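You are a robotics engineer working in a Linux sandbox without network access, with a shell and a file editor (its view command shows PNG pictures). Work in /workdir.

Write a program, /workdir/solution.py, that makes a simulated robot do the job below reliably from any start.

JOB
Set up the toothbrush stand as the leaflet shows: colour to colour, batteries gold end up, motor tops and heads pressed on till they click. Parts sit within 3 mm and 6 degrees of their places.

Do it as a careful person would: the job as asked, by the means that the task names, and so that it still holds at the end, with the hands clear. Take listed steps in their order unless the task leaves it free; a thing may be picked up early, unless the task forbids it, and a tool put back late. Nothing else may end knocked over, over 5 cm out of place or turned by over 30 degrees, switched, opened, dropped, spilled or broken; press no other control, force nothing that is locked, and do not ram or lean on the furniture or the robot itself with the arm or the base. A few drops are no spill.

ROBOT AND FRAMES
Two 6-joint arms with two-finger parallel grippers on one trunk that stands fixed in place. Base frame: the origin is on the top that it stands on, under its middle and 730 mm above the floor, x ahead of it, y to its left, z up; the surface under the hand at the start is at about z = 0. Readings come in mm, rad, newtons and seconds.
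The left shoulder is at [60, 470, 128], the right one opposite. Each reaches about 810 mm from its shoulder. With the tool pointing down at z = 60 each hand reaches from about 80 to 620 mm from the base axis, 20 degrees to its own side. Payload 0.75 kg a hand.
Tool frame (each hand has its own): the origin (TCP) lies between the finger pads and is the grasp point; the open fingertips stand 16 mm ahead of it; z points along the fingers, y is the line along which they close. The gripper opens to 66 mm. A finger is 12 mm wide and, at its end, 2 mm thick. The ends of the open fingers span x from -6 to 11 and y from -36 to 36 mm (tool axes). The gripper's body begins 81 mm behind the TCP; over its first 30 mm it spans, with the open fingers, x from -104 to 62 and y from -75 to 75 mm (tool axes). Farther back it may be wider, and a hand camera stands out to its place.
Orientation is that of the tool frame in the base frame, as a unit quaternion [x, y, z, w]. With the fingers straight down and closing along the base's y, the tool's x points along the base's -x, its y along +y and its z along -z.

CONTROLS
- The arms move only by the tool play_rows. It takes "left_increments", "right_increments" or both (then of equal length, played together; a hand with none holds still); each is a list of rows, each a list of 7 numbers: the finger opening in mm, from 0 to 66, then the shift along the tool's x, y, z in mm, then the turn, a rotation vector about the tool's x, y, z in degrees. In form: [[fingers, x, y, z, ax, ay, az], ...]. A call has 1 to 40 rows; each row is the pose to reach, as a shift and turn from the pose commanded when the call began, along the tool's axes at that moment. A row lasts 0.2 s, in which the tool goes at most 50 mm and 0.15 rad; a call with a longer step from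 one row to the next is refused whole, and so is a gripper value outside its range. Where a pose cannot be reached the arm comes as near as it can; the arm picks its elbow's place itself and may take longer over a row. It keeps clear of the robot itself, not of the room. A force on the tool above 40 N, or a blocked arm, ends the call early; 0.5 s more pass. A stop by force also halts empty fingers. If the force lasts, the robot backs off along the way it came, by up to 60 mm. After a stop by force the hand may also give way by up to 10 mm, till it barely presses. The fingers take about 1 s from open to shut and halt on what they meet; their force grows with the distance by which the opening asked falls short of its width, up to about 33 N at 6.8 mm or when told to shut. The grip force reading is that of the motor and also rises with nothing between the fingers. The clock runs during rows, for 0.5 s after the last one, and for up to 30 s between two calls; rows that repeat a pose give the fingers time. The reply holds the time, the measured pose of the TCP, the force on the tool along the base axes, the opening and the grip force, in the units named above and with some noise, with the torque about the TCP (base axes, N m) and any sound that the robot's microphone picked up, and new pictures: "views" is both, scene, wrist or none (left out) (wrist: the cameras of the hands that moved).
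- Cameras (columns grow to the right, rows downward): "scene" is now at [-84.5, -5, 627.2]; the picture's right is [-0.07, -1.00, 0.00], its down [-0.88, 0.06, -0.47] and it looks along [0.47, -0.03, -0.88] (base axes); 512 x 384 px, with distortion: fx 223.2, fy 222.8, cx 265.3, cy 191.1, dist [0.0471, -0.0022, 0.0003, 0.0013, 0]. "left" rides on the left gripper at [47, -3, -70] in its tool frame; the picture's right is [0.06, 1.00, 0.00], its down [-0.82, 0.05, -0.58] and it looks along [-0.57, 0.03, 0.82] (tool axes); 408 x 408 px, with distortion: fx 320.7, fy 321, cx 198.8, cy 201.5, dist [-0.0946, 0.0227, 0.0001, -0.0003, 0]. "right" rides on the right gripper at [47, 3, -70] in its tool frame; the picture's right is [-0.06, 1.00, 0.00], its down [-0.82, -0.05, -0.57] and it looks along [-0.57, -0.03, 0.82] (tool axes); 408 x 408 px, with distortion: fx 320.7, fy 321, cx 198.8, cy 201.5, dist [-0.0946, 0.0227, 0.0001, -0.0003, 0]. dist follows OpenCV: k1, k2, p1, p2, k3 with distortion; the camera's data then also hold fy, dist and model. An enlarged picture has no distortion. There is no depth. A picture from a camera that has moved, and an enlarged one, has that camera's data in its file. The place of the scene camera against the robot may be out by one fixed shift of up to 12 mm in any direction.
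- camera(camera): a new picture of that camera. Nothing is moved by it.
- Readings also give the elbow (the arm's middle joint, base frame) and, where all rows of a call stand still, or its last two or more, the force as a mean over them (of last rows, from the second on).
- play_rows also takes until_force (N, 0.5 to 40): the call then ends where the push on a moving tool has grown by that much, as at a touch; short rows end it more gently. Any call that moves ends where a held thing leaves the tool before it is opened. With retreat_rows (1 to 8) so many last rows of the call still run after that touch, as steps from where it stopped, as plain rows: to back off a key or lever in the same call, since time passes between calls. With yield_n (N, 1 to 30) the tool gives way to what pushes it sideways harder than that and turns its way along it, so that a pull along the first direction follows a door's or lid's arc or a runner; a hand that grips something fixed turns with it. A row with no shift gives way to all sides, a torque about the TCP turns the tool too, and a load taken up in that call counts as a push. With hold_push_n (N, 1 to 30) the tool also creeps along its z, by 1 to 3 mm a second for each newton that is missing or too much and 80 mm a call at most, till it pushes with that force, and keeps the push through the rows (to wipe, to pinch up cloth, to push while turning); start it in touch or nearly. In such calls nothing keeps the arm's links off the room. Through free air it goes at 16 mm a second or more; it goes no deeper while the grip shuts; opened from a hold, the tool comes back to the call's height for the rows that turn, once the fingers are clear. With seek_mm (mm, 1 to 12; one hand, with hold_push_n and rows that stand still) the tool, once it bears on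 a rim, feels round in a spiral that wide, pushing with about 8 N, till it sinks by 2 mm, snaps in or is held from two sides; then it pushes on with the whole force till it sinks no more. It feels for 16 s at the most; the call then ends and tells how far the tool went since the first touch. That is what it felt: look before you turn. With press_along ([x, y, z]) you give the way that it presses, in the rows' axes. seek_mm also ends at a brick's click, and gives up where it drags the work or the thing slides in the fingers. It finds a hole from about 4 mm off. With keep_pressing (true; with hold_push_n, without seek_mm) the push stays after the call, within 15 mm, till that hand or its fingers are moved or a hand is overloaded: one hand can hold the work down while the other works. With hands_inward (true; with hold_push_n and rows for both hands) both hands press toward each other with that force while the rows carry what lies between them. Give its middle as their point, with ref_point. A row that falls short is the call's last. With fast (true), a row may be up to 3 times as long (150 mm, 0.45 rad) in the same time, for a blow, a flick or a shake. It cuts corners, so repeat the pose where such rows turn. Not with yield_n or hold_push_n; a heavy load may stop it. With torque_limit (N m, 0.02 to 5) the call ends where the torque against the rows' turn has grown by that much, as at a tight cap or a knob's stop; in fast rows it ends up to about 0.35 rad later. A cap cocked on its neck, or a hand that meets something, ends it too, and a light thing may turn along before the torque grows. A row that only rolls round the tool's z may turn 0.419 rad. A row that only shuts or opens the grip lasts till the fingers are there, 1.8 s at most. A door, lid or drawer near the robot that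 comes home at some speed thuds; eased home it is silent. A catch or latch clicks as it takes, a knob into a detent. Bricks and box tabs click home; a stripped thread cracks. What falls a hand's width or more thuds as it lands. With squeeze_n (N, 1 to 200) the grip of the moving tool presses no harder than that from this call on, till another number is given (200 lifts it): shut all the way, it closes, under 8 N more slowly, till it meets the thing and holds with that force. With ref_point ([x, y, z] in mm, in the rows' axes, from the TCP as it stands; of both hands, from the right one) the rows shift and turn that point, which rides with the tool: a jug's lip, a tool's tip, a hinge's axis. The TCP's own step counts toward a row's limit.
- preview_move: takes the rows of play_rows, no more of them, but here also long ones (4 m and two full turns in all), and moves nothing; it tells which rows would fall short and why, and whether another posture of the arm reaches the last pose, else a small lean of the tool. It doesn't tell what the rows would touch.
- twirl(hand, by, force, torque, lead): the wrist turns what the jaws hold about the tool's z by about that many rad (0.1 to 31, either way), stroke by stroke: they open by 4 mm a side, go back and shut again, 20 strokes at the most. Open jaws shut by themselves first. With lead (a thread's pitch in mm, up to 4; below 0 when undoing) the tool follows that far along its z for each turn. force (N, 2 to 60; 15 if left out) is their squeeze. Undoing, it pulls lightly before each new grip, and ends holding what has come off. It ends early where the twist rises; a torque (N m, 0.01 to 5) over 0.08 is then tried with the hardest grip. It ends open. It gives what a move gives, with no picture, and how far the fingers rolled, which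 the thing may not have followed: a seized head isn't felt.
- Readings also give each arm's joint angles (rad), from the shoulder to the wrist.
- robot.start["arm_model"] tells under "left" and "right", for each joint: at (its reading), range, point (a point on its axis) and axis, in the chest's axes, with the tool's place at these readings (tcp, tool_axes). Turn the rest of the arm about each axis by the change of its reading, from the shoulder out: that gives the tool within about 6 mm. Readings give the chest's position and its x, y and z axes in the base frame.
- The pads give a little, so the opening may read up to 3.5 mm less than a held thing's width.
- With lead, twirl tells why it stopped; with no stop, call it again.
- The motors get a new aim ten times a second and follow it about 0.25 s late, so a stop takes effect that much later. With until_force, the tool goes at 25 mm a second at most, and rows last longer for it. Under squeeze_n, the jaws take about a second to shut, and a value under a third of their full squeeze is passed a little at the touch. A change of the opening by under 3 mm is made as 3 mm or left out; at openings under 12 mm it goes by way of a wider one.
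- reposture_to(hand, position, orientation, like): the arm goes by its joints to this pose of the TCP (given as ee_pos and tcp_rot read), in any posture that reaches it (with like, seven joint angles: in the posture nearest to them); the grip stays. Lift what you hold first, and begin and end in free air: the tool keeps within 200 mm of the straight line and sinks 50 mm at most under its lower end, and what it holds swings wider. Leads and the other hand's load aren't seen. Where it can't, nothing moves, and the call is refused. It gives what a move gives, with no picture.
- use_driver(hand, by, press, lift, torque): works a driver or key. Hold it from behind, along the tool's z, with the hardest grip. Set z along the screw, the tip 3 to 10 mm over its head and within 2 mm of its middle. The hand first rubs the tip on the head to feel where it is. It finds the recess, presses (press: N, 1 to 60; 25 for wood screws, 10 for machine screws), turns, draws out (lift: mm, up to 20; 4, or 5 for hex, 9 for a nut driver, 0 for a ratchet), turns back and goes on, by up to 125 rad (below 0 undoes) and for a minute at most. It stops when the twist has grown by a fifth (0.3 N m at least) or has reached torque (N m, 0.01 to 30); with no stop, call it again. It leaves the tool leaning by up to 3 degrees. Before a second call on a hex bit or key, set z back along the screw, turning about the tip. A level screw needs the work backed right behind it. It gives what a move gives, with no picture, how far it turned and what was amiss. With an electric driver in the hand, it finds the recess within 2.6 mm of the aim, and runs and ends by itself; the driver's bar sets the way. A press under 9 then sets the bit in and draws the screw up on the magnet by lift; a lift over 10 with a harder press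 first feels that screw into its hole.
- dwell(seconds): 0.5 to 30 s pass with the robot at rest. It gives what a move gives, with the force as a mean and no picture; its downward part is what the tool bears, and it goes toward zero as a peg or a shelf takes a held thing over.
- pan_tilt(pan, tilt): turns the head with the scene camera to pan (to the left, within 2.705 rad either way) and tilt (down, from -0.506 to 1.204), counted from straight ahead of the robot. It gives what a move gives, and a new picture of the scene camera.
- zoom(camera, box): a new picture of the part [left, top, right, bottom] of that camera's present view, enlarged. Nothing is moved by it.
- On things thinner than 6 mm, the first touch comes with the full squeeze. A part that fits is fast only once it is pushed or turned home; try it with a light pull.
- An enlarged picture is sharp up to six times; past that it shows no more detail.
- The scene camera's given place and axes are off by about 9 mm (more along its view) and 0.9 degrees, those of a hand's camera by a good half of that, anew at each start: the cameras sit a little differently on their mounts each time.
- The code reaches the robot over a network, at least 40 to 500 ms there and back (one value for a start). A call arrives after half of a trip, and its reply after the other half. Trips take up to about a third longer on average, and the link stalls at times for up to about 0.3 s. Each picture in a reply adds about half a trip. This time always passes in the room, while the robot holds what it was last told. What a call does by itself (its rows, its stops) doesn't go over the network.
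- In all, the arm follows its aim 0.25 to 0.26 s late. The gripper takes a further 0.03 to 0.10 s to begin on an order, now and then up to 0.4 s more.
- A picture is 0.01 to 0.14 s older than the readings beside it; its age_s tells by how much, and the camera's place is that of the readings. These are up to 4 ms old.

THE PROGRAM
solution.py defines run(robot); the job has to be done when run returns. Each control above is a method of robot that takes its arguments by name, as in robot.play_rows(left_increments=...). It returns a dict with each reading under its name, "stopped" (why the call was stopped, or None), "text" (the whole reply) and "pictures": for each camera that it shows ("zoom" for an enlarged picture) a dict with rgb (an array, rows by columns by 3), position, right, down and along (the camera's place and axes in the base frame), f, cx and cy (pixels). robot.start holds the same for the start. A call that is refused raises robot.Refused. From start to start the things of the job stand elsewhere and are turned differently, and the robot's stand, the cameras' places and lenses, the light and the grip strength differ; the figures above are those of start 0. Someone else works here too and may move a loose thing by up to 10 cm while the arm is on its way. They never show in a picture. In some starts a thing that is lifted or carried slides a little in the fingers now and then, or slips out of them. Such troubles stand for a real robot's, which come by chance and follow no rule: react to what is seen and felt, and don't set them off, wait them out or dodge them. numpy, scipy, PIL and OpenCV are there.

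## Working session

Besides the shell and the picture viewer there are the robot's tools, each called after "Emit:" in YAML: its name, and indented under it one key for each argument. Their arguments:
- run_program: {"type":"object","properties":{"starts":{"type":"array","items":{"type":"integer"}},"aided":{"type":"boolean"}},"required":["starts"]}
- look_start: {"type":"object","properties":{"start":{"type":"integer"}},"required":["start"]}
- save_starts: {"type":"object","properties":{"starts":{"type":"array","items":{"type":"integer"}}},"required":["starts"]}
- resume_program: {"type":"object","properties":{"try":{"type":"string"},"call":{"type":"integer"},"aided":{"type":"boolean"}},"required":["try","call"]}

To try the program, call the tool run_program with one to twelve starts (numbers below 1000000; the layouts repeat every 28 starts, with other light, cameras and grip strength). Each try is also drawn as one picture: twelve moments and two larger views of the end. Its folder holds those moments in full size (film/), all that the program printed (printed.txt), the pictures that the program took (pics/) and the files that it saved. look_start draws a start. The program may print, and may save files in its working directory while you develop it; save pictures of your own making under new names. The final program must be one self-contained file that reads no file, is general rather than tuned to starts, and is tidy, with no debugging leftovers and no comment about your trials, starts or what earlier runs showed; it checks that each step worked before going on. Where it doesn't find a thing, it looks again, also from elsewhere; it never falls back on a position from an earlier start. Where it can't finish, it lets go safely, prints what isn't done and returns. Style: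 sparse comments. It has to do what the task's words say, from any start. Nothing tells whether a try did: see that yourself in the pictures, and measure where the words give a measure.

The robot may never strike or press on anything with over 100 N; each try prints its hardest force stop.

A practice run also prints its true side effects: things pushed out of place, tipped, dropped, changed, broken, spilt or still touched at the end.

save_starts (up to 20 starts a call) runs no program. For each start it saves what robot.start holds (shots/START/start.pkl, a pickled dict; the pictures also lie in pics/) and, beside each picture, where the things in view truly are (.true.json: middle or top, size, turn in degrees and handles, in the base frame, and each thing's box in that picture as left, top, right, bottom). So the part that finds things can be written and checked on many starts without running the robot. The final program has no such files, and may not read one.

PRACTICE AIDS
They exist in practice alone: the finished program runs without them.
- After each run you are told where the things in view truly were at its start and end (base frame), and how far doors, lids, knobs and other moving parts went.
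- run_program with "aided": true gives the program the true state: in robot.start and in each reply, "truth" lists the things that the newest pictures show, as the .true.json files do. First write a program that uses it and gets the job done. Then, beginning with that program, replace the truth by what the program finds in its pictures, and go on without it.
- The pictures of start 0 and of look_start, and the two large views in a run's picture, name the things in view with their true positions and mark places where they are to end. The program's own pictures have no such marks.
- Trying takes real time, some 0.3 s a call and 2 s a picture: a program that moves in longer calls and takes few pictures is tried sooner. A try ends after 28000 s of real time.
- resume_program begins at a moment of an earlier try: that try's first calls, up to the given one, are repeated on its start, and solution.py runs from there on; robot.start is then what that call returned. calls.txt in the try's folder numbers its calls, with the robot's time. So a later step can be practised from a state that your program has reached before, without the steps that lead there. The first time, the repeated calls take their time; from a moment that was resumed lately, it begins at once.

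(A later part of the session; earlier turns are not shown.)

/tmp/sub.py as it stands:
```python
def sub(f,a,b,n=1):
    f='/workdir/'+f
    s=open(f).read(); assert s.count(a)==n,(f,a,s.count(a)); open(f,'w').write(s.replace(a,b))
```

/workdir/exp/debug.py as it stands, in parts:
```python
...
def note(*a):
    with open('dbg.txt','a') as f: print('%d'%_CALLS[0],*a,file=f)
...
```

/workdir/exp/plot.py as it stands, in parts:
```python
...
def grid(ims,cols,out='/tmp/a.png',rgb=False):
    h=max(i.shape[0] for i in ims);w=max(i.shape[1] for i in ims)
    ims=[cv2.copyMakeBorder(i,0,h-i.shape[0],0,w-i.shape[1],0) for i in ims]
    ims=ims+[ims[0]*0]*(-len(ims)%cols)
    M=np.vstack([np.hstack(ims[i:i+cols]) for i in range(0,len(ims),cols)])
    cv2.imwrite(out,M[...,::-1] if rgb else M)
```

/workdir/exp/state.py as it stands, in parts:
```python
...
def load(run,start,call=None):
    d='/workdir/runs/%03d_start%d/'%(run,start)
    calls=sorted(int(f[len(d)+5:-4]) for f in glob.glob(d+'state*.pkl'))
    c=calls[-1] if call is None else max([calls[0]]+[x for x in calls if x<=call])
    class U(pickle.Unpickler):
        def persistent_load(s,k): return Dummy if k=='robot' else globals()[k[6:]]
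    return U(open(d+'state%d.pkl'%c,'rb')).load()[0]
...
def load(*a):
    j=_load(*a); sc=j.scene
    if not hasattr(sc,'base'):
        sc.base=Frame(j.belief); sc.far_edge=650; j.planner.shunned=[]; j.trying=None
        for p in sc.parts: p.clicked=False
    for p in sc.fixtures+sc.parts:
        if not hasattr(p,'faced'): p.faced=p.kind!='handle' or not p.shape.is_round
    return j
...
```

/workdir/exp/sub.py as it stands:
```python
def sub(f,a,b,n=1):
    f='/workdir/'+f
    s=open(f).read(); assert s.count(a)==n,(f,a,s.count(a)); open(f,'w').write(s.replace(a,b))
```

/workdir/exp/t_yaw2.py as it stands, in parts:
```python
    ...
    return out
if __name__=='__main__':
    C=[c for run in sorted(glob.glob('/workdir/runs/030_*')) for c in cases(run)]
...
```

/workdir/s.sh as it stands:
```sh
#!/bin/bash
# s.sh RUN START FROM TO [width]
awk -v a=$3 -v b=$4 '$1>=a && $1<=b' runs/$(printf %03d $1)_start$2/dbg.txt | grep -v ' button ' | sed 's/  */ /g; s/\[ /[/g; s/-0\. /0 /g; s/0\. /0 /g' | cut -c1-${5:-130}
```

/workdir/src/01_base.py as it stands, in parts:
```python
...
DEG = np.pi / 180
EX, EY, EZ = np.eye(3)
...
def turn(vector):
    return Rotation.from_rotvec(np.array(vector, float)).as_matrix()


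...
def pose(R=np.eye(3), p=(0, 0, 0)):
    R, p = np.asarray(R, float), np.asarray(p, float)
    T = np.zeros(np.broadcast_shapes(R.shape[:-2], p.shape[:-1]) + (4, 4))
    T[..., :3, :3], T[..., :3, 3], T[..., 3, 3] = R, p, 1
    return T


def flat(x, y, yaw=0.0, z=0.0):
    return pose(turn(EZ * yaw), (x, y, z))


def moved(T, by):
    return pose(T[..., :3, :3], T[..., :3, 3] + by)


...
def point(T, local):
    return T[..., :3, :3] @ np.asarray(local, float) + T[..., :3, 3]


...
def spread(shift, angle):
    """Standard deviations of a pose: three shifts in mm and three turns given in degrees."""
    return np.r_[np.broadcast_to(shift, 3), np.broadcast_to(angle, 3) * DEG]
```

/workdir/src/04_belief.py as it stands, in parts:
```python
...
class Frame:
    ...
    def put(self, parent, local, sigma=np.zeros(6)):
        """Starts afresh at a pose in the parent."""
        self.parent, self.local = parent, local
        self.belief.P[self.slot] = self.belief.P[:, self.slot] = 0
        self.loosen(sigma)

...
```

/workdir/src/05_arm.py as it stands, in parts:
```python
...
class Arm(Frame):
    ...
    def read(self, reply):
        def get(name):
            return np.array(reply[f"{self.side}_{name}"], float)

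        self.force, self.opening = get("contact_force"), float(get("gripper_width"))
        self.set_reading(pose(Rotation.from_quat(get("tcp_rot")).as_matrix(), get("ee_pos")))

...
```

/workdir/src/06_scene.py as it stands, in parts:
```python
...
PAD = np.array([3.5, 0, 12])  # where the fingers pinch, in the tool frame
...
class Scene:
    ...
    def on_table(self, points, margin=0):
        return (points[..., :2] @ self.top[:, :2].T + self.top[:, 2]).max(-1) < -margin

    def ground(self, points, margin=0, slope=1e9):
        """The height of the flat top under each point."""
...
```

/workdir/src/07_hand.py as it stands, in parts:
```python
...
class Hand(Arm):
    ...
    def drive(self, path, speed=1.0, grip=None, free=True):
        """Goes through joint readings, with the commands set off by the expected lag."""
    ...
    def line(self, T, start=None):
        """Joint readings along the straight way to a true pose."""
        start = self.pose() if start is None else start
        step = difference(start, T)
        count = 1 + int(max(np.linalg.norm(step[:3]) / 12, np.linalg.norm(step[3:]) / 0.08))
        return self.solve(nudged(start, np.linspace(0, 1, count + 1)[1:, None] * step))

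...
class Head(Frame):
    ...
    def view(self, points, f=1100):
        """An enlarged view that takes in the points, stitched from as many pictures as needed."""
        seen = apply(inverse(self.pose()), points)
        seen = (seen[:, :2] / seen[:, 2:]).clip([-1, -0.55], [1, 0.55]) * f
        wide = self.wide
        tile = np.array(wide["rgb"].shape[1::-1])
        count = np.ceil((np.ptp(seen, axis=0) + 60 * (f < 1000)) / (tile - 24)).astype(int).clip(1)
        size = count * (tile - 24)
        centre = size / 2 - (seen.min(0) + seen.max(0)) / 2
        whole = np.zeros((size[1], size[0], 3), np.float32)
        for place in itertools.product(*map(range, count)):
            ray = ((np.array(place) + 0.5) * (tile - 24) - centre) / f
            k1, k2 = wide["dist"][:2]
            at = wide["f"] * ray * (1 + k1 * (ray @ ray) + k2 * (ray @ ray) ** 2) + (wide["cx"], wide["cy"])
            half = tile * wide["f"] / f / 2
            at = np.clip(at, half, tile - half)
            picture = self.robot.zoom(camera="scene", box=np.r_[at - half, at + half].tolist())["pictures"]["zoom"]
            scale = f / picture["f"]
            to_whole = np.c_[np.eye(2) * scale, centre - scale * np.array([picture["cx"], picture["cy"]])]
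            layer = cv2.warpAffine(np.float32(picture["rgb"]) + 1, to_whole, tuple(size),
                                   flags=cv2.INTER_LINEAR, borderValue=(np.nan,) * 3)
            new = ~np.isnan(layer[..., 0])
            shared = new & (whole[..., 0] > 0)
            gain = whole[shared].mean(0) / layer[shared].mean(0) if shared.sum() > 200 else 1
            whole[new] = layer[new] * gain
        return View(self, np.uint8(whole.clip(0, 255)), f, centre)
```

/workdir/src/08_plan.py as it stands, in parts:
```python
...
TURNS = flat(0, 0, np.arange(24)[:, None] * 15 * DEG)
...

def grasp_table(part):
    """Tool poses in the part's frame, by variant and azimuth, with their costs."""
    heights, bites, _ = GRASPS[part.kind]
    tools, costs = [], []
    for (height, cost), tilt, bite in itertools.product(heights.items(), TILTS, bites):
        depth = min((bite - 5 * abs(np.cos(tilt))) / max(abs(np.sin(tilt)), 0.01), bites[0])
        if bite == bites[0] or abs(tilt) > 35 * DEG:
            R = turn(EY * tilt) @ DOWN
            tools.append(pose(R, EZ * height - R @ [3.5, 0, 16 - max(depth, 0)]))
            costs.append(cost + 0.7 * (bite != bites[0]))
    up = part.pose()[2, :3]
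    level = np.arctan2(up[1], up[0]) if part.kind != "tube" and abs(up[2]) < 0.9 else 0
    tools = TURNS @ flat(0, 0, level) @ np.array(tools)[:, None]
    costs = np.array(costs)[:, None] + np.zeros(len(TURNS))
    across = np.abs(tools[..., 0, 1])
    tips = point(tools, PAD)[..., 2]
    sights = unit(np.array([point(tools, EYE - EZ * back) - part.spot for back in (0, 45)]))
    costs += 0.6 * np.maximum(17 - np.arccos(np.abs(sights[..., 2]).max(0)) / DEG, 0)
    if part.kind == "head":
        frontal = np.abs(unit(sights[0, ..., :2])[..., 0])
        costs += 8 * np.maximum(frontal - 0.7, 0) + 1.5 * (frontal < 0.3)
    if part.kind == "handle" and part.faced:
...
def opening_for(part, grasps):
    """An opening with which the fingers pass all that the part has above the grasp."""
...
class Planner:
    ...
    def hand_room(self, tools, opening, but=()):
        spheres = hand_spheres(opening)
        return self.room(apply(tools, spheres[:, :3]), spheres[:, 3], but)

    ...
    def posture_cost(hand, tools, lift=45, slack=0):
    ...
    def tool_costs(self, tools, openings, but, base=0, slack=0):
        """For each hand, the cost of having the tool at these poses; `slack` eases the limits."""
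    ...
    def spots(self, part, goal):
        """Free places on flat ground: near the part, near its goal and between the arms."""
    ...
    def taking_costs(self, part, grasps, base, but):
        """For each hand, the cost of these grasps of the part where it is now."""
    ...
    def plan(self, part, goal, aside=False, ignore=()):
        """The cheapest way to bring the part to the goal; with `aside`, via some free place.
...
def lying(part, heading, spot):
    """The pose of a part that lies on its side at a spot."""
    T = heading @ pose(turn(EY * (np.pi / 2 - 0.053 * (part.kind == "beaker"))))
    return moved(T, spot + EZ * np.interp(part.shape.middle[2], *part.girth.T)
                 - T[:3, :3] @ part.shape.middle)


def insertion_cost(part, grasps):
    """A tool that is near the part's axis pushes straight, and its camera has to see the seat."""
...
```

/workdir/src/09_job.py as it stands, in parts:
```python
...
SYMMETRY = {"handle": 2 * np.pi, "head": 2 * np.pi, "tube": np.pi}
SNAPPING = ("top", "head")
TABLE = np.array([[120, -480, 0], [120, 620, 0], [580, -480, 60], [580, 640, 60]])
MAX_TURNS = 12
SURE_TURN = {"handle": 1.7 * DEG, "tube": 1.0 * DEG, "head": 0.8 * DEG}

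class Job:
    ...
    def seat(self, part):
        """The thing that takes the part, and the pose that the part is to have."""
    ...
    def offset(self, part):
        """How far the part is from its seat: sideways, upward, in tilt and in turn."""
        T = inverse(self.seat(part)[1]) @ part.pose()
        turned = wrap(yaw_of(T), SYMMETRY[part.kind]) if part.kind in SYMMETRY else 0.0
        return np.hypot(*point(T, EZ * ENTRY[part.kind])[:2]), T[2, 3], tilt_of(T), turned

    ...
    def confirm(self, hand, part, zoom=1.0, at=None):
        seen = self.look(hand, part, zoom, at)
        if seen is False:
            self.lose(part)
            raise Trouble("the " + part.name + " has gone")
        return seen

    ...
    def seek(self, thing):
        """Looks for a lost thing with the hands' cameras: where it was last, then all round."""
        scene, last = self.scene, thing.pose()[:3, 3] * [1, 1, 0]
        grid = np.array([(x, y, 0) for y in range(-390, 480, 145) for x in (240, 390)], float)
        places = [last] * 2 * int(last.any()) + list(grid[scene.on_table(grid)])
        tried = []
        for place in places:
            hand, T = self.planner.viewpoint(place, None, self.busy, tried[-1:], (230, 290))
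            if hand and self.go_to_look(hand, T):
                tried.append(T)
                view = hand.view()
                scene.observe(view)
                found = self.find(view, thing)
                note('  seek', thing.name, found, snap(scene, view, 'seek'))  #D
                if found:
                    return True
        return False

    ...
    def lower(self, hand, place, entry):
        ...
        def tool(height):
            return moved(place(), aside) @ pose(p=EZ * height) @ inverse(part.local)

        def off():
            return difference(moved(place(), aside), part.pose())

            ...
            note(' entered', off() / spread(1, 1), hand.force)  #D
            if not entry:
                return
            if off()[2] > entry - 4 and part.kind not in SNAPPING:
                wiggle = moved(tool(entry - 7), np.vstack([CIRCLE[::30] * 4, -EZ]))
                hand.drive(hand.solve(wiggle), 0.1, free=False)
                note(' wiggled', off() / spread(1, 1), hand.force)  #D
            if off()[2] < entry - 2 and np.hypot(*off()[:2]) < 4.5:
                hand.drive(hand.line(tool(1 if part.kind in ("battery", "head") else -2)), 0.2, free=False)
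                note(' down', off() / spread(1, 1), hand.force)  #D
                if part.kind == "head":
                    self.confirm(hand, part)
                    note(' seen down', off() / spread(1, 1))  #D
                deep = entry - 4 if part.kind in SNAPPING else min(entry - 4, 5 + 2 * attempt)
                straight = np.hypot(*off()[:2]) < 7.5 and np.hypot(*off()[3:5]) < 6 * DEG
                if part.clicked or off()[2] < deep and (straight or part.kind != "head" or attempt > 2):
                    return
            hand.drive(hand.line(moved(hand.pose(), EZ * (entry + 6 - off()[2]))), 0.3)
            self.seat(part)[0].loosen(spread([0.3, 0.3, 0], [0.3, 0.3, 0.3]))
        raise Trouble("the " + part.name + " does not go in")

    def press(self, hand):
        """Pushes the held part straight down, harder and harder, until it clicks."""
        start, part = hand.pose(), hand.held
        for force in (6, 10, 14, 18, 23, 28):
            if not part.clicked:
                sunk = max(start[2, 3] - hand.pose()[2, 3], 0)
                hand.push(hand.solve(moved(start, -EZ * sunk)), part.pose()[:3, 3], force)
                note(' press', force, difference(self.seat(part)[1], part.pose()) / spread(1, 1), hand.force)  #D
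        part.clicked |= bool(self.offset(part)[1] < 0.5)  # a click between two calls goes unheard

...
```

```bash
cd /workdir && cat > /tmp/ed.py <<'E'
exec(open('exp/sub.py').read())
J='src/09_job.py'
sub(J,'''                hand.drive(hand.line(tool(1 if part.kind in ("battery", "head") else -2)), 0.2, free=False)
                note(' down', off() / spread(1, 1), hand.force)  #D
                if part.kind == "head":
                    self.confirm(hand, part)
                    note(' seen down', off() / spread(1, 1))  #D
''','''                if part.kind == "head":
                    self.bear_down(hand, PERCHING)
                    self.confirm(hand, part)
                else:
                    hand.drive(hand.line(tool(1 if part.kind == "battery" else -2)), 0.2, free=False)
                note(' down', off() / spread(1, 1), hand.force)  #D
''')
sub(J,'''    def press(self, hand):
        """Pushes the held part straight down, harder and harder, until it clicks."""
        start, part = hand.pose(), hand.held
        for force in (6, 10, 14, 18, 23, 28):
''','''    def bear_down(self, hand, forces):
        """Pushes the held part straight down with one force after the other, unless it clicks."""
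        start, part = hand.pose(), hand.held
        for force in forces:
''')
sub(J,'''        part.clicked |= bool(self.offset(part)[1] < 0.5)''','''
    def press(self, hand):
        part = hand.held
        self.bear_down(hand, PRESSING)
        part.clicked |= bool(self.offset(part)[1] < 0.5)''')
sub(J,'''SNAPPING = ("top", "head")
TABLE = np.array([[120, -480, 0], [120, 620, 0], [580, -480, 60], [580, 640, 60]])
''','''SNAPPING = ("top", "head")
PERCHING, PRESSING = (3, 5, 6.5, 7.5), (6, 10, 14, 18, 23, 28)  # pushes in N, short of the snap and through it
TABLE = np.array([[120, -700, 0], [120, 800, 0], [580, -700, 60], [580, 800, 60]])
''')
sub(J,'''        grid = np.array([(x, y, 0) for y in range(-390, 480, 145) for x in (240, 390)], float)
        places = [last] * 2 * int(last.any()) + list(grid[scene.on_table(grid)])
''','''        grid = np.mgrid[130:551:140, -675:676:150, :1].reshape(3, -1).T.astype(float)
        places = sorted(grid[scene.on_table(grid)], key=lambda place: np.linalg.norm(place - last))
        places = [last] * 2 * int(last.any()) + places
''')
sub('src/07_hand.py','.clip([-1, -0.55], [1, 0.55])','.clip([-1.08, -0.55], [1.08, 0.55])')
E
python3 /tmp/ed.py; sed -n '/def lower/,/def release/p' src/09_job.py | tail -42; cat > /tmp/t11.py <<'E'
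exec(open('/workdir/exp/state.py').read())
for s,c in ((47,790),(57,870),(46,640)):
    j=load(32,s,c); p=j.part('head','green'); P=j.planner; p.shunned=[]
    grasps,base=grasp_table(p); take=P.taking_costs(p,grasps,base,[p])
    tools=p.pose()@grasps; ok=np.isfinite(base)
    room=np.full(base.shape,-99.)
    op=opening_for(p,grasps)
    for o in np.unique(op[ok]): room[ok&(op==o)]=P.hand_room(tools[ok&(op==o)],o,[p])
    post=np.min([P.posture_cost(h,tools) for h in j.hands],0)
    print(s,point(p.pose(),p.shape.middle).round(),(p.pose()[:3,2]).round(2),'takes',np.isfinite(take).sum(),'best room',np.sort(room[np.isfinite(post)])[-5:].round(1),'hull',j.scene.far_edge)
E
python3 /tmp/t11.py
```

```text
        self.confirm(hand, part)
        for attempt in range(7):
            aside = turn(EZ * 2.4 * attempt) @ EX * (within + 0.6) * (attempt > 1)
            hover()
            hand.drive(hand.line(tool(entry - 8 if entry else -2)), 0.15, free=False)
            note(' entered', off() / spread(1, 1), hand.force)  #D
            if not entry:
                return
            if off()[2] > entry - 4 and part.kind not in SNAPPING:
                wiggle = moved(tool(entry - 7), np.vstack([CIRCLE[::30] * 4, -EZ]))
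                hand.drive(hand.solve(wiggle), 0.1, free=False)
                note(' wiggled', off() / spread(1, 1), hand.force)  #D
            if off()[2] < entry - 2 and np.hypot(*off()[:2]) < 4.5:
                if part.kind == "head":
                    self.bear_down(hand, PERCHING)
                    self.confirm(hand, part)
                else:
                    hand.drive(hand.line(tool(1 if part.kind == "battery" else -2)), 0.2, free=False)
                note(' down', off() / spread(1, 1), hand.force)  #D
                deep = entry - 4 if part.kind in SNAPPING else min(entry - 4, 5 + 2 * attempt)
                straight = np.hypot(*off()[:2]) < 7.5 and np.hypot(*off()[3:5]) < 6 * DEG
                if part.clicked or off()[2] < deep and (straight or part.kind != "head" or attempt > 2):
                    return
            hand.drive(hand.line(moved(hand.pose(), EZ * (entry + 6 - off()[2]))), 0.3)
            self.seat(part)[0].loosen(spread([0.3, 0.3, 0], [0.3, 0.3, 0.3]))
        raise Trouble("the " + part.name + " does not go in")

    def bear_down(self, hand, forces):
        """Pushes the held part straight down with one force after the other, unless it clicks."""
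        start, part = hand.pose(), hand.held
        for force in forces:
            if not part.clicked:
                sunk = max(start[2, 3] - hand.pose()[2, 3], 0)
                hand.push(hand.solve(moved(start, -EZ * sunk)), part.pose()[:3, 3], force)
                note(' press', force, difference(self.seat(part)[1], part.pose()) / spread(1, 1), hand.force)  #D

    def press(self, hand):
        part = hand.held
        self.bear_down(hand, PRESSING)
        part.clicked |= bool(self.offset(part)[1] < 0.5)  # a click between two calls goes unheard

    def release(self, hand, base):
47 [210. -14.   6.] [0.01 1.   0.02] takes 0 best room [-0.1 -0.1 -0.  -0.  -0. ] hull 700.1865071602884
57 [250.  82.  13.] [ 0.84 -0.46  0.27] takes 16 best room [4.3 4.3 4.9 5.4 5.4] hull 710.0432805109202
46 [263. -46.  25.] [ 0.13 -0.99  0.03] takes 0 best room [-7.3 -7.1 -7.1 -6.  -5.9] hull 648.8523749455452
```

```bash
cd /workdir && python3 - <<'E'
exec(open('exp/sub.py').read())
sub('src/09_job.py','deep = entry - 4 if part.kind in SNAPPING','deep = entry - 3 if part.kind in SNAPPING')
E
cat > /tmp/t11.py <<'E'
exec(open('/workdir/exp/state.py').read())
j=load(32,57,870); p=j.part('head','green'); P=j.planner; p.shunned=[]
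grasps,base=grasp_table(p); take=P.taking_costs(p,grasps,base,[p])
for k,v,a in np.argwhere(np.isfinite(take)):
    g=grasps[v,a]; T=p.pose()@g; print(k,v,a,'tilt %d'%(np.arctan2(grasps[v,0][2,0],-grasps[v,0][2,2])/DEG),point(g,PAD).round(1),T[:3,2].round(2),T[:3,1].round(2),take[k,v,a].round(1))
print(P.plan(p,j.seat(p)[1])[0],P.plan(p,j.seat(p)[1],True)[0],P.spots(p,j.seat(p)[1]))
E
python3 /tmp/t11.py
```

```text
0 23 0 tilt 89 [-2.4 -0.6 13. ] [ 0.24 -0.13 -0.96] [-0.48 -0.88 -0.  ] 4.7
0 24 0 tilt 89 [-0.6 -0.1 13. ] [ 0.24 -0.13 -0.96] [-0.48 -0.88 -0.  ] 4.3
0 24 1 tilt 89 [-0.5 -0.3 13. ] [ 0.36  0.1  -0.93] [-0.4  -0.88 -0.25] 7.1
0 25 12 tilt -115 [-0.7 -0.2 13.4] [ 0.57 -0.32 -0.76] [ 0.48  0.88 -0.  ] 5.0
0 26 12 tilt -115 [ 1.1  0.3 12.5] [ 0.57 -0.32 -0.76] [ 0.48  0.88 -0.  ] 5.0
0 26 13 tilt -115 [ 1.   0.5 12.5] [ 0.68 -0.11 -0.73] [0.4  0.88 0.25] 6.5
0 27 0 tilt 115 [-0.7 -0.2 13.4] [ 0.57 -0.32 -0.76] [-0.48 -0.88 -0.  ] 5.0
0 28 0 tilt 115 [ 1.1  0.3 12.5] [ 0.57 -0.32 -0.76] [-0.48 -0.88 -0.  ] 5.0
0 28 1 tilt 115 [ 1.   0.5 12.5] [ 0.68 -0.11 -0.73] [-0.4  -0.88 -0.25] 6.7
0 56 0 tilt 89 [-2.4 -0.6  9. ] [ 0.24 -0.13 -0.96] [-0.48 -0.88 -0.  ] 7.2
0 57 0 tilt 89 [-0.6 -0.1  9. ] [ 0.24 -0.13 -0.96] [-0.48 -0.88 -0.  ] 5.3
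0 58 12 tilt -115 [-0.7 -0.2  9.4] [ 0.57 -0.32 -0.76] [ 0.48  0.88 -0.  ] 6.6
0 59 12 tilt -115 [1.1 0.3 8.5] [ 0.57 -0.32 -0.76] [ 0.48  0.88 -0.  ] 5.9
0 60 0 tilt 115 [-0.7 -0.2  9.4] [ 0.57 -0.32 -0.76] [-0.48 -0.88 -0.  ] 6.5
0 61 0 tilt 115 [1.1 0.3 8.5] [ 0.57 -0.32 -0.76] [-0.48 -0.88 -0.  ] 5.8
1 24 1 tilt 89 [-0.5 -0.3 13. ] [ 0.36  0.1  -0.93] [-0.4  -0.88 -0.25] 7.4
inf inf [array([175., 100.,   0.]), array([175.,  40.,   0.]), array([175., -20.,   0.]), array([190., -80.,   0.]), array([175., 160.,   0.]), array([ 190., -140.,    0.])]
```

```bash
cd /workdir && python3 - <<'E'
exec(open('exp/sub.py').read())
sub('src/08_plan.py','''    T = heading @ pose(turn(EY * (np.pi / 2 - 0.053 * (part.kind == "beaker"))))
    return moved(T, spot + EZ * np.interp(part.shape.middle[2], *part.girth.T)
                 - T[:3, :3] @ part.shape.middle)''','''    slope = 0.053 * (part.kind == "beaker")
    T = heading @ pose(turn(EY * (np.pi / 2 - slope)))
    height = part.girth[:, 1].max() - slope * part.shape.middle[2]
    return moved(T, spot + EZ * height - T[:3, :3] @ part.shape.middle)''')
E
python3 /tmp/t11.py | tail -1 | cut -c1-60; cat > /tmp/t12.py <<'E'
exec(open('/workdir/exp/state.py').read())
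from multiprocessing import Pool
def work(a):
    s,c,x,y,h=a
    j=load(32,s,c); p=j.part('head','green'); P=j.planner; p.shunned=[]; S=j.scene.stand.pose()
    spot=point(S,(x,y,0))*[1,1,0]; spot[2]=j.scene.ground(spot[None])[0]
    p.put(None,lying(p,flat(0,0,h*DEG),spot)@flat(0,0,np.pi/2))
    grasps,base=grasp_table(p); take=P.taking_costs(p,grasps,base,[p])
    return np.isfinite(take).sum(),P.plan(p,j.seat(p)[1])[0]
if __name__=='__main__':
  with Pool(2) as pool:
    for x,y in ((-85,0),(-110,0),(-130,0),(-160,0),(-30,160),(-30,-200),(110,0)):
        print(x,y,['%d/%.0f'%r for r in pool.map(work,[(57,870,x,y,h) for h in (0,45,90,135,180,270)])])
E
time python3 /tmp/t12.py
```

```text
inf inf [array([175., 100.,   0.]), array([175.,  40.,   0.]
-85 0 ['18/36', '16/38', '0/inf', '0/inf', '0/inf', '0/inf']
-110 0 ['18/36', '20/37', '0/inf', '9/18', '24/15', '0/inf']
-130 0 ['15/36', '24/36', '22/21', '14/18', '28/16', '30/15']
-160 0 ['16/36', '18/36', '18/36', '22/18', '28/18', '26/15']
-30 160 ['0/inf', '46/9', '86/10', '30/10', '20/13', '4/35']
-30 -200 ['26/15', '14/16', '14/35', '30/16', '28/15', '16/16']
110 0 ['5/37', '9/18', '1/37', '3/37', '5/37', '2/38']
real	0m28.537s
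user	0m47.234s
sys	0m0.230s
```

```bash
cd /workdir && cat > /tmp/t11.py <<'E'
exec(open('/workdir/exp/state.py').read())
j=load(32,57,870); p=j.part('head','green'); P=j.planner; p.shunned=[]
grasps,base=grasp_table(p); op=opening_for(p,grasps); goal=j.seat(p)[1]
tilt=np.round(np.arctan2(grasps[:,0,2,0],-grasps[:,0,2,2])/DEG)
def show(tag,T,extra=0):
    c=(P.tool_costs(T@grasps,op,[p],base)+extra+base).min(0)
    print(tag,{int(t):(int(np.isfinite(c[tilt==t]).sum()),round(c[tilt==t].min(),1)) for t in np.unique(tilt) if np.isfinite(c[tilt==t]).any()})
print('base',{int(t):int(np.isfinite(base[tilt==t]).sum()) for t in np.unique(tilt)})
show('goal',goal,insertion_cost(p,grasps))
for s in P.spots(p,goal)[:2]+[np.array([250.,300,0])]:
    print(s); show(' up',pose(p=s))
    for h in (0,6,12,18): show(' ly%d'%h,lying(p,TURNS[h],s))
E
python3 /tmp/t11.py | sed 's/np.float64//g'
```

```text
base {-135: 96, -115: 96, -90: 96, -75: 96, -60: 96, -50: 96, -40: 96, -30: 43, -15: 48, 0: 46, 15: 48, 30: 48, 40: 96, 50: 96, 60: 96, 75: 96, 90: 96, 115: 96, 135: 96}
goal {-90: (24, (17.0)), -75: (32, (12.2)), -60: (26, (8.7)), -50: (34, (6.8)), -40: (34, (4.9)), -30: (15, (3.5)), -15: (24, (2.5)), 0: (32, (0.3)), 15: (22, (11.0)), 30: (15, (14.7)), 40: (36, (10.4)), 50: (32, (9.9)), 60: (26, (11.7)), 75: (30, (16.1)), 90: (24, (21.6))}
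[175. 100.   0.]
 up {-60: (12, (4.0)), -50: (36, (1.6)), -40: (40, (0.8)), -30: (24, (0.6)), -15: (48, (0.7)), 0: (34, (0.5)), 15: (30, (8.4)), 30: (26, (9.6)), 40: (38, (3.9)), 50: (8, (4.1))}
 ly0 {}
 ly6 {}
 ly12 {}
 ly18 {}
[175.  40.   0.]
 up {-60: (16, (5.0)), -50: (26, (4.2)), -40: (36, (1.3)), -30: (26, (0.8)), -15: (48, (0.7)), 0: (38, (0.5)), 15: (33, (8.4)), 30: (21, (9.6)), 40: (27, (4.6)), 50: (6, (6.2))}
 ly0 {}
 ly6 {}
 ly12 {}
 ly18 {}
[250. 300.   0.]
 up {-50: (5, (7.2)), -40: (6, (4.1)), 40: (5, (6.7)), 50: (4, (6.3))}
 ly0 {}
 ly6 {}
 ly12 {}
 ly18 {}
```

```bash
cd /workdir && python3 - <<'E'
exec(open('exp/sub.py').read())
P='src/08_plan.py'
sub(P,'''    T = heading @ pose(turn(EY * (np.pi / 2 - slope)))
''','''    T = heading @ pose(turn(EY * (np.pi / 2 - slope))) @ flat(0, 0, np.pi - upper_side(part))
''')
sub(P,'''    up = part.pose()[2, :3]
    level = np.arctan2(up[1], up[0]) if part.kind != "tube" and abs(up[2]) < 0.9 else 0
    tools = TURNS @ flat(0, 0, level) @ np.array(tools)[:, None]
''','''    tools = TURNS @ flat(0, 0, upper_side(part)) @ np.array(tools)[:, None]
''')
sub(P,'''def grasp_table(part):''','''def upper_side(part):
    """The direction round the axis of a lying part that faces up."""
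    up = part.pose()[2, :3]
    return np.arctan2(up[1], up[0]) if part.kind != "tube" and abs(up[2]) < 0.9 else 0


def grasp_table(part):''')
E
python3 /tmp/t11.py | sed 's/np.float64//g' | sed -n 4,8p;  python3 /tmp/t12.py
```

```text
 up {-60: (12, (4.0)), -50: (36, (1.6)), -40: (40, (0.8)), -30: (24, (0.6)), -15: (48, (0.7)), 0: (34, (0.5)), 15: (30, (8.4)), 30: (26, (9.6)), 40: (38, (3.9)), 50: (8, (4.1))}
 ly0 {-135: (6, (9.3)), -115: (6, (5.7)), -90: (8, (4.0)), 60: (2, (6.7)), 75: (8, (4.1)), 90: (8, (4.1)), 115: (6, (6.0)), 135: (3, (9.8))}
 ly6 {-135: (2, (8.5)), -115: (8, (4.0)), -90: (8, (4.9)), -75: (6, (4.5)), -60: (2, (7.1)), -50: (2, (7.8)), 40: (6, (10.5)), 50: (2, (8.0)), 60: (2, (7.1)), 75: (8, (4.1)), 90: (8, (3.9)), 115: (8, (3.9)), 135: (4, (8.3))}
 ly12 {-90: (8, (4.1)), -75: (8, (4.1)), -60: (8, (4.8)), -50: (6, (6.4)), 40: (6, (10.6)), 50: (7, (6.3)), 60: (8, (4.6)), 75: (8, (4.0))}
 ly18 {-135: (6, (7.5)), -115: (6, (5.7)), -90: (8, (3.9)), -75: (8, (3.9)), -60: (8, (3.9)), -50: (8, (4.1)), 40: (6, (8.2)), 50: (6, (5.2)), 60: (8, (4.2)), 75: (8, (4.4)), 90: (6, (4.7)), 115: (6, (5.9)), 135: (6, (7.2))}
-85 0 ['52/24', '58/25', '0/inf', '0/inf', '0/inf', '0/inf']
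-110 0 ['60/24', '66/24', '10/26', '43/13', '81/11', '12/12']
-130 0 ['53/24', '82/16', '55/16', '55/13', '84/12', '72/11']
-160 0 ['56/23', '80/16', '80/14', '83/13', '92/13', '102/11']
-30 160 ['0/inf', '75/8', '122/8', '64/10', '60/11', '33/24']
-30 -200 ['110/10', '56/12', '54/20', '119/10', '123/9', '54/12']
110 0 ['15/24', '21/13', '13/24', '10/24', '16/24', '20/23']
```

```bash
cd /workdir && python3 - <<'E'
exec(open('exp/sub.py').read())
P='src/08_plan.py'
sub(P,'''    height = part.girth[:, 1].max() - slope * part.shape.middle[2]
    return moved(T, spot + EZ * height - T[:3, :3] @ part.shape.middle)''','''    half = part.shape.middle[2]
    return moved(T, spot + EZ * (part.girth[:, 1].max() - slope * half) - T[:3, 2] * half)''')
E
python3 /tmp/t11.py | sed 's/np.float64//g' | sed -n 5,6p;  python3 /tmp/t12.py; cat > /tmp/t13.py <<'E'
exec(open('/workdir/exp/state.py').read())
for s,c in ((47,790),(57,870)):
    j=load(32,s,c); p=j.part('head','green'); P=j.planner; p.shunned=[]
    print(P.plan(p,j.seat(p)[1])[0])
E
python3 /tmp/t13.py; ./s.sh 32 45 112 215 120 | grep -v "button\|hover at" | head -70
```

```text
 ly0 {-135: (2, (10.1)), -115: (2, (6.6)), -90: (2, (4.9)), 75: (2, (5.0)), 90: (2, (4.9)), 115: (4, (6.8)), 135: (2, (12.1))}
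 ly6 {-115: (2, (4.9)), -90: (2, (5.8)), -75: (4, (5.4)), 40: (2, (11.3)), 75: (2, (5.0)), 90: (2, (4.8)), 115: (4, (4.8))}
-85 0 ['26/25', '24/26', '0/inf', '0/inf', '0/inf', '0/inf']
-110 0 ['24/25', '28/25', '0/inf', '12/14', '36/12', '0/inf']
-130 0 ['19/25', '30/25', '28/17', '20/14', '40/13', '42/12']
-160 0 ['16/24', '20/25', '24/25', '28/14', '40/14', '36/12']
-30 160 ['0/inf', '61/8', '108/9', '40/11', '36/11', '12/25']
-30 -200 ['52/11', '28/13', '28/23', '64/12', '57/10', '32/13']
110 0 ['5/25', '11/14', '3/26', '3/26', '7/25', '6/25']
inf
25.794438000825682
112 v33 None d [0.8 0.6 0.4 0.1 -0.1 0 ] cam 0.6 n3 
113 v34 None d [-0.1 0 -0.7 0.1 -0.1 0 ] cam 0.7 n2 
115 v35 None d [-0.2 -0.1 0.4 -0.1 0 0 ] cam 0.6 n3 
116 v36 None d [0 0.2 -0.2 0 0 0 ] cam 0.3 n2 
118 v37 True d [-0.4 7.4 1.8 6.4 -2.5 -1.7] cam 0.9 n10 
119 v38 None d [0 0 0 0 0 0.2] cam 0.6 n1 
122 v39 None d [-0.3 -1. -0.7 0 -0.3 0 ] cam 1.5 n8 
123 v40 None d [0.1 0.3 -0.6 0.1 0 0 ] cam 0.8 n2 
123 SET again yellow handle [15.3 7. 13.6 -1.5]
123 TROUBLE the yellow handle is not home
137 survey 41 missing []
137 ===== yellow handle 242s
139 v42 True d [-2.7 5.1 7. 4.2 2. 0.8] cam 1.8 n10 
139 plan yellow handle cost 1.2 left tilt -15 at 53 room 17.6
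142 GLANCE yellow handle 43
142 TROUBLE the yellow handle has been moved
156 survey 44 missing []
156 ===== red handle 267s
158 v45 True d [-0.1 0.2 0.2 0.5 -0.1 44.1] cam 0.8 n10 
158 plan red handle cost 0.9 left tilt 0 at 65 room 20.0
161 GLANCE yellow handle 46
161 TROUBLE the yellow handle has been moved
175 survey 47 missing []
175 ===== green handle 294s
177 v48 True d [0.3 0.2 0.4 0.2 -0.1 19.2] cam 0.5 n7 GONE yellow handle 
177 plan green handle cost 0.9 left tilt 0 at 65 room 20.0
180 GLANCE yellow handle 49
180 TROUBLE the yellow handle has been moved
194 survey 50 missing []
194 ===== yellow handle 325s
196 v51 True d [-0.4 1.8 1.1 0.2 0.1 -5.1] cam 0.9 n10 
196 plan yellow handle cost 1.3 left tilt 0 at 53 room 17.2
199 GLANCE yellow handle 52
199 TROUBLE the yellow handle has been moved
213 LOST yellow handle
213 survey 53 missing []
213 ===== red handle 355s
213 plan red handle cost 0.7 left tilt 0 at 65 room 20.0
```

```bash
cd /workdir && ls && wc -l src/*.py && cat build.py
```

```text
__pycache__
b.sh
build.py
exp
h.sh
mont.py
pics
r.sh
res.sh
roll.sh
runs
s.sh
shots
solution.py
src
src_bak5
src_bak6
src_bak7
src_bak8
src_bak9
st.py
start0
tr.sh
v.py
    96 src/01_base.py
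   221 src/02_shapes.py
   321 src/03_vision.py
    78 src/04_belief.py
   128 src/05_arm.py
   548 src/06_scene.py
   215 src/07_hand.py
   371 src/08_plan.py
   687 src/09_job.py
  2665 total
"""python3 build.py final | python3 build.py debug [exp ...]; lines ending in #D are dev only"""
import glob,sys,re
parts=[open(f).read().strip('\n') for f in sorted(glob.glob('src/[0-9]*.py'))]
if sys.argv[1:]==['final']:
    parts=['\n'.join(l for l in p.split('\n') if not l.endswith('#D')) for p in parts]
else:
    for extra in sys.argv[1:]: parts.append(open('exp/%s.py'%extra).read().strip('\n'))
open('solution.py','w').write('\n\n\n'.join(parts)+'\n')
```

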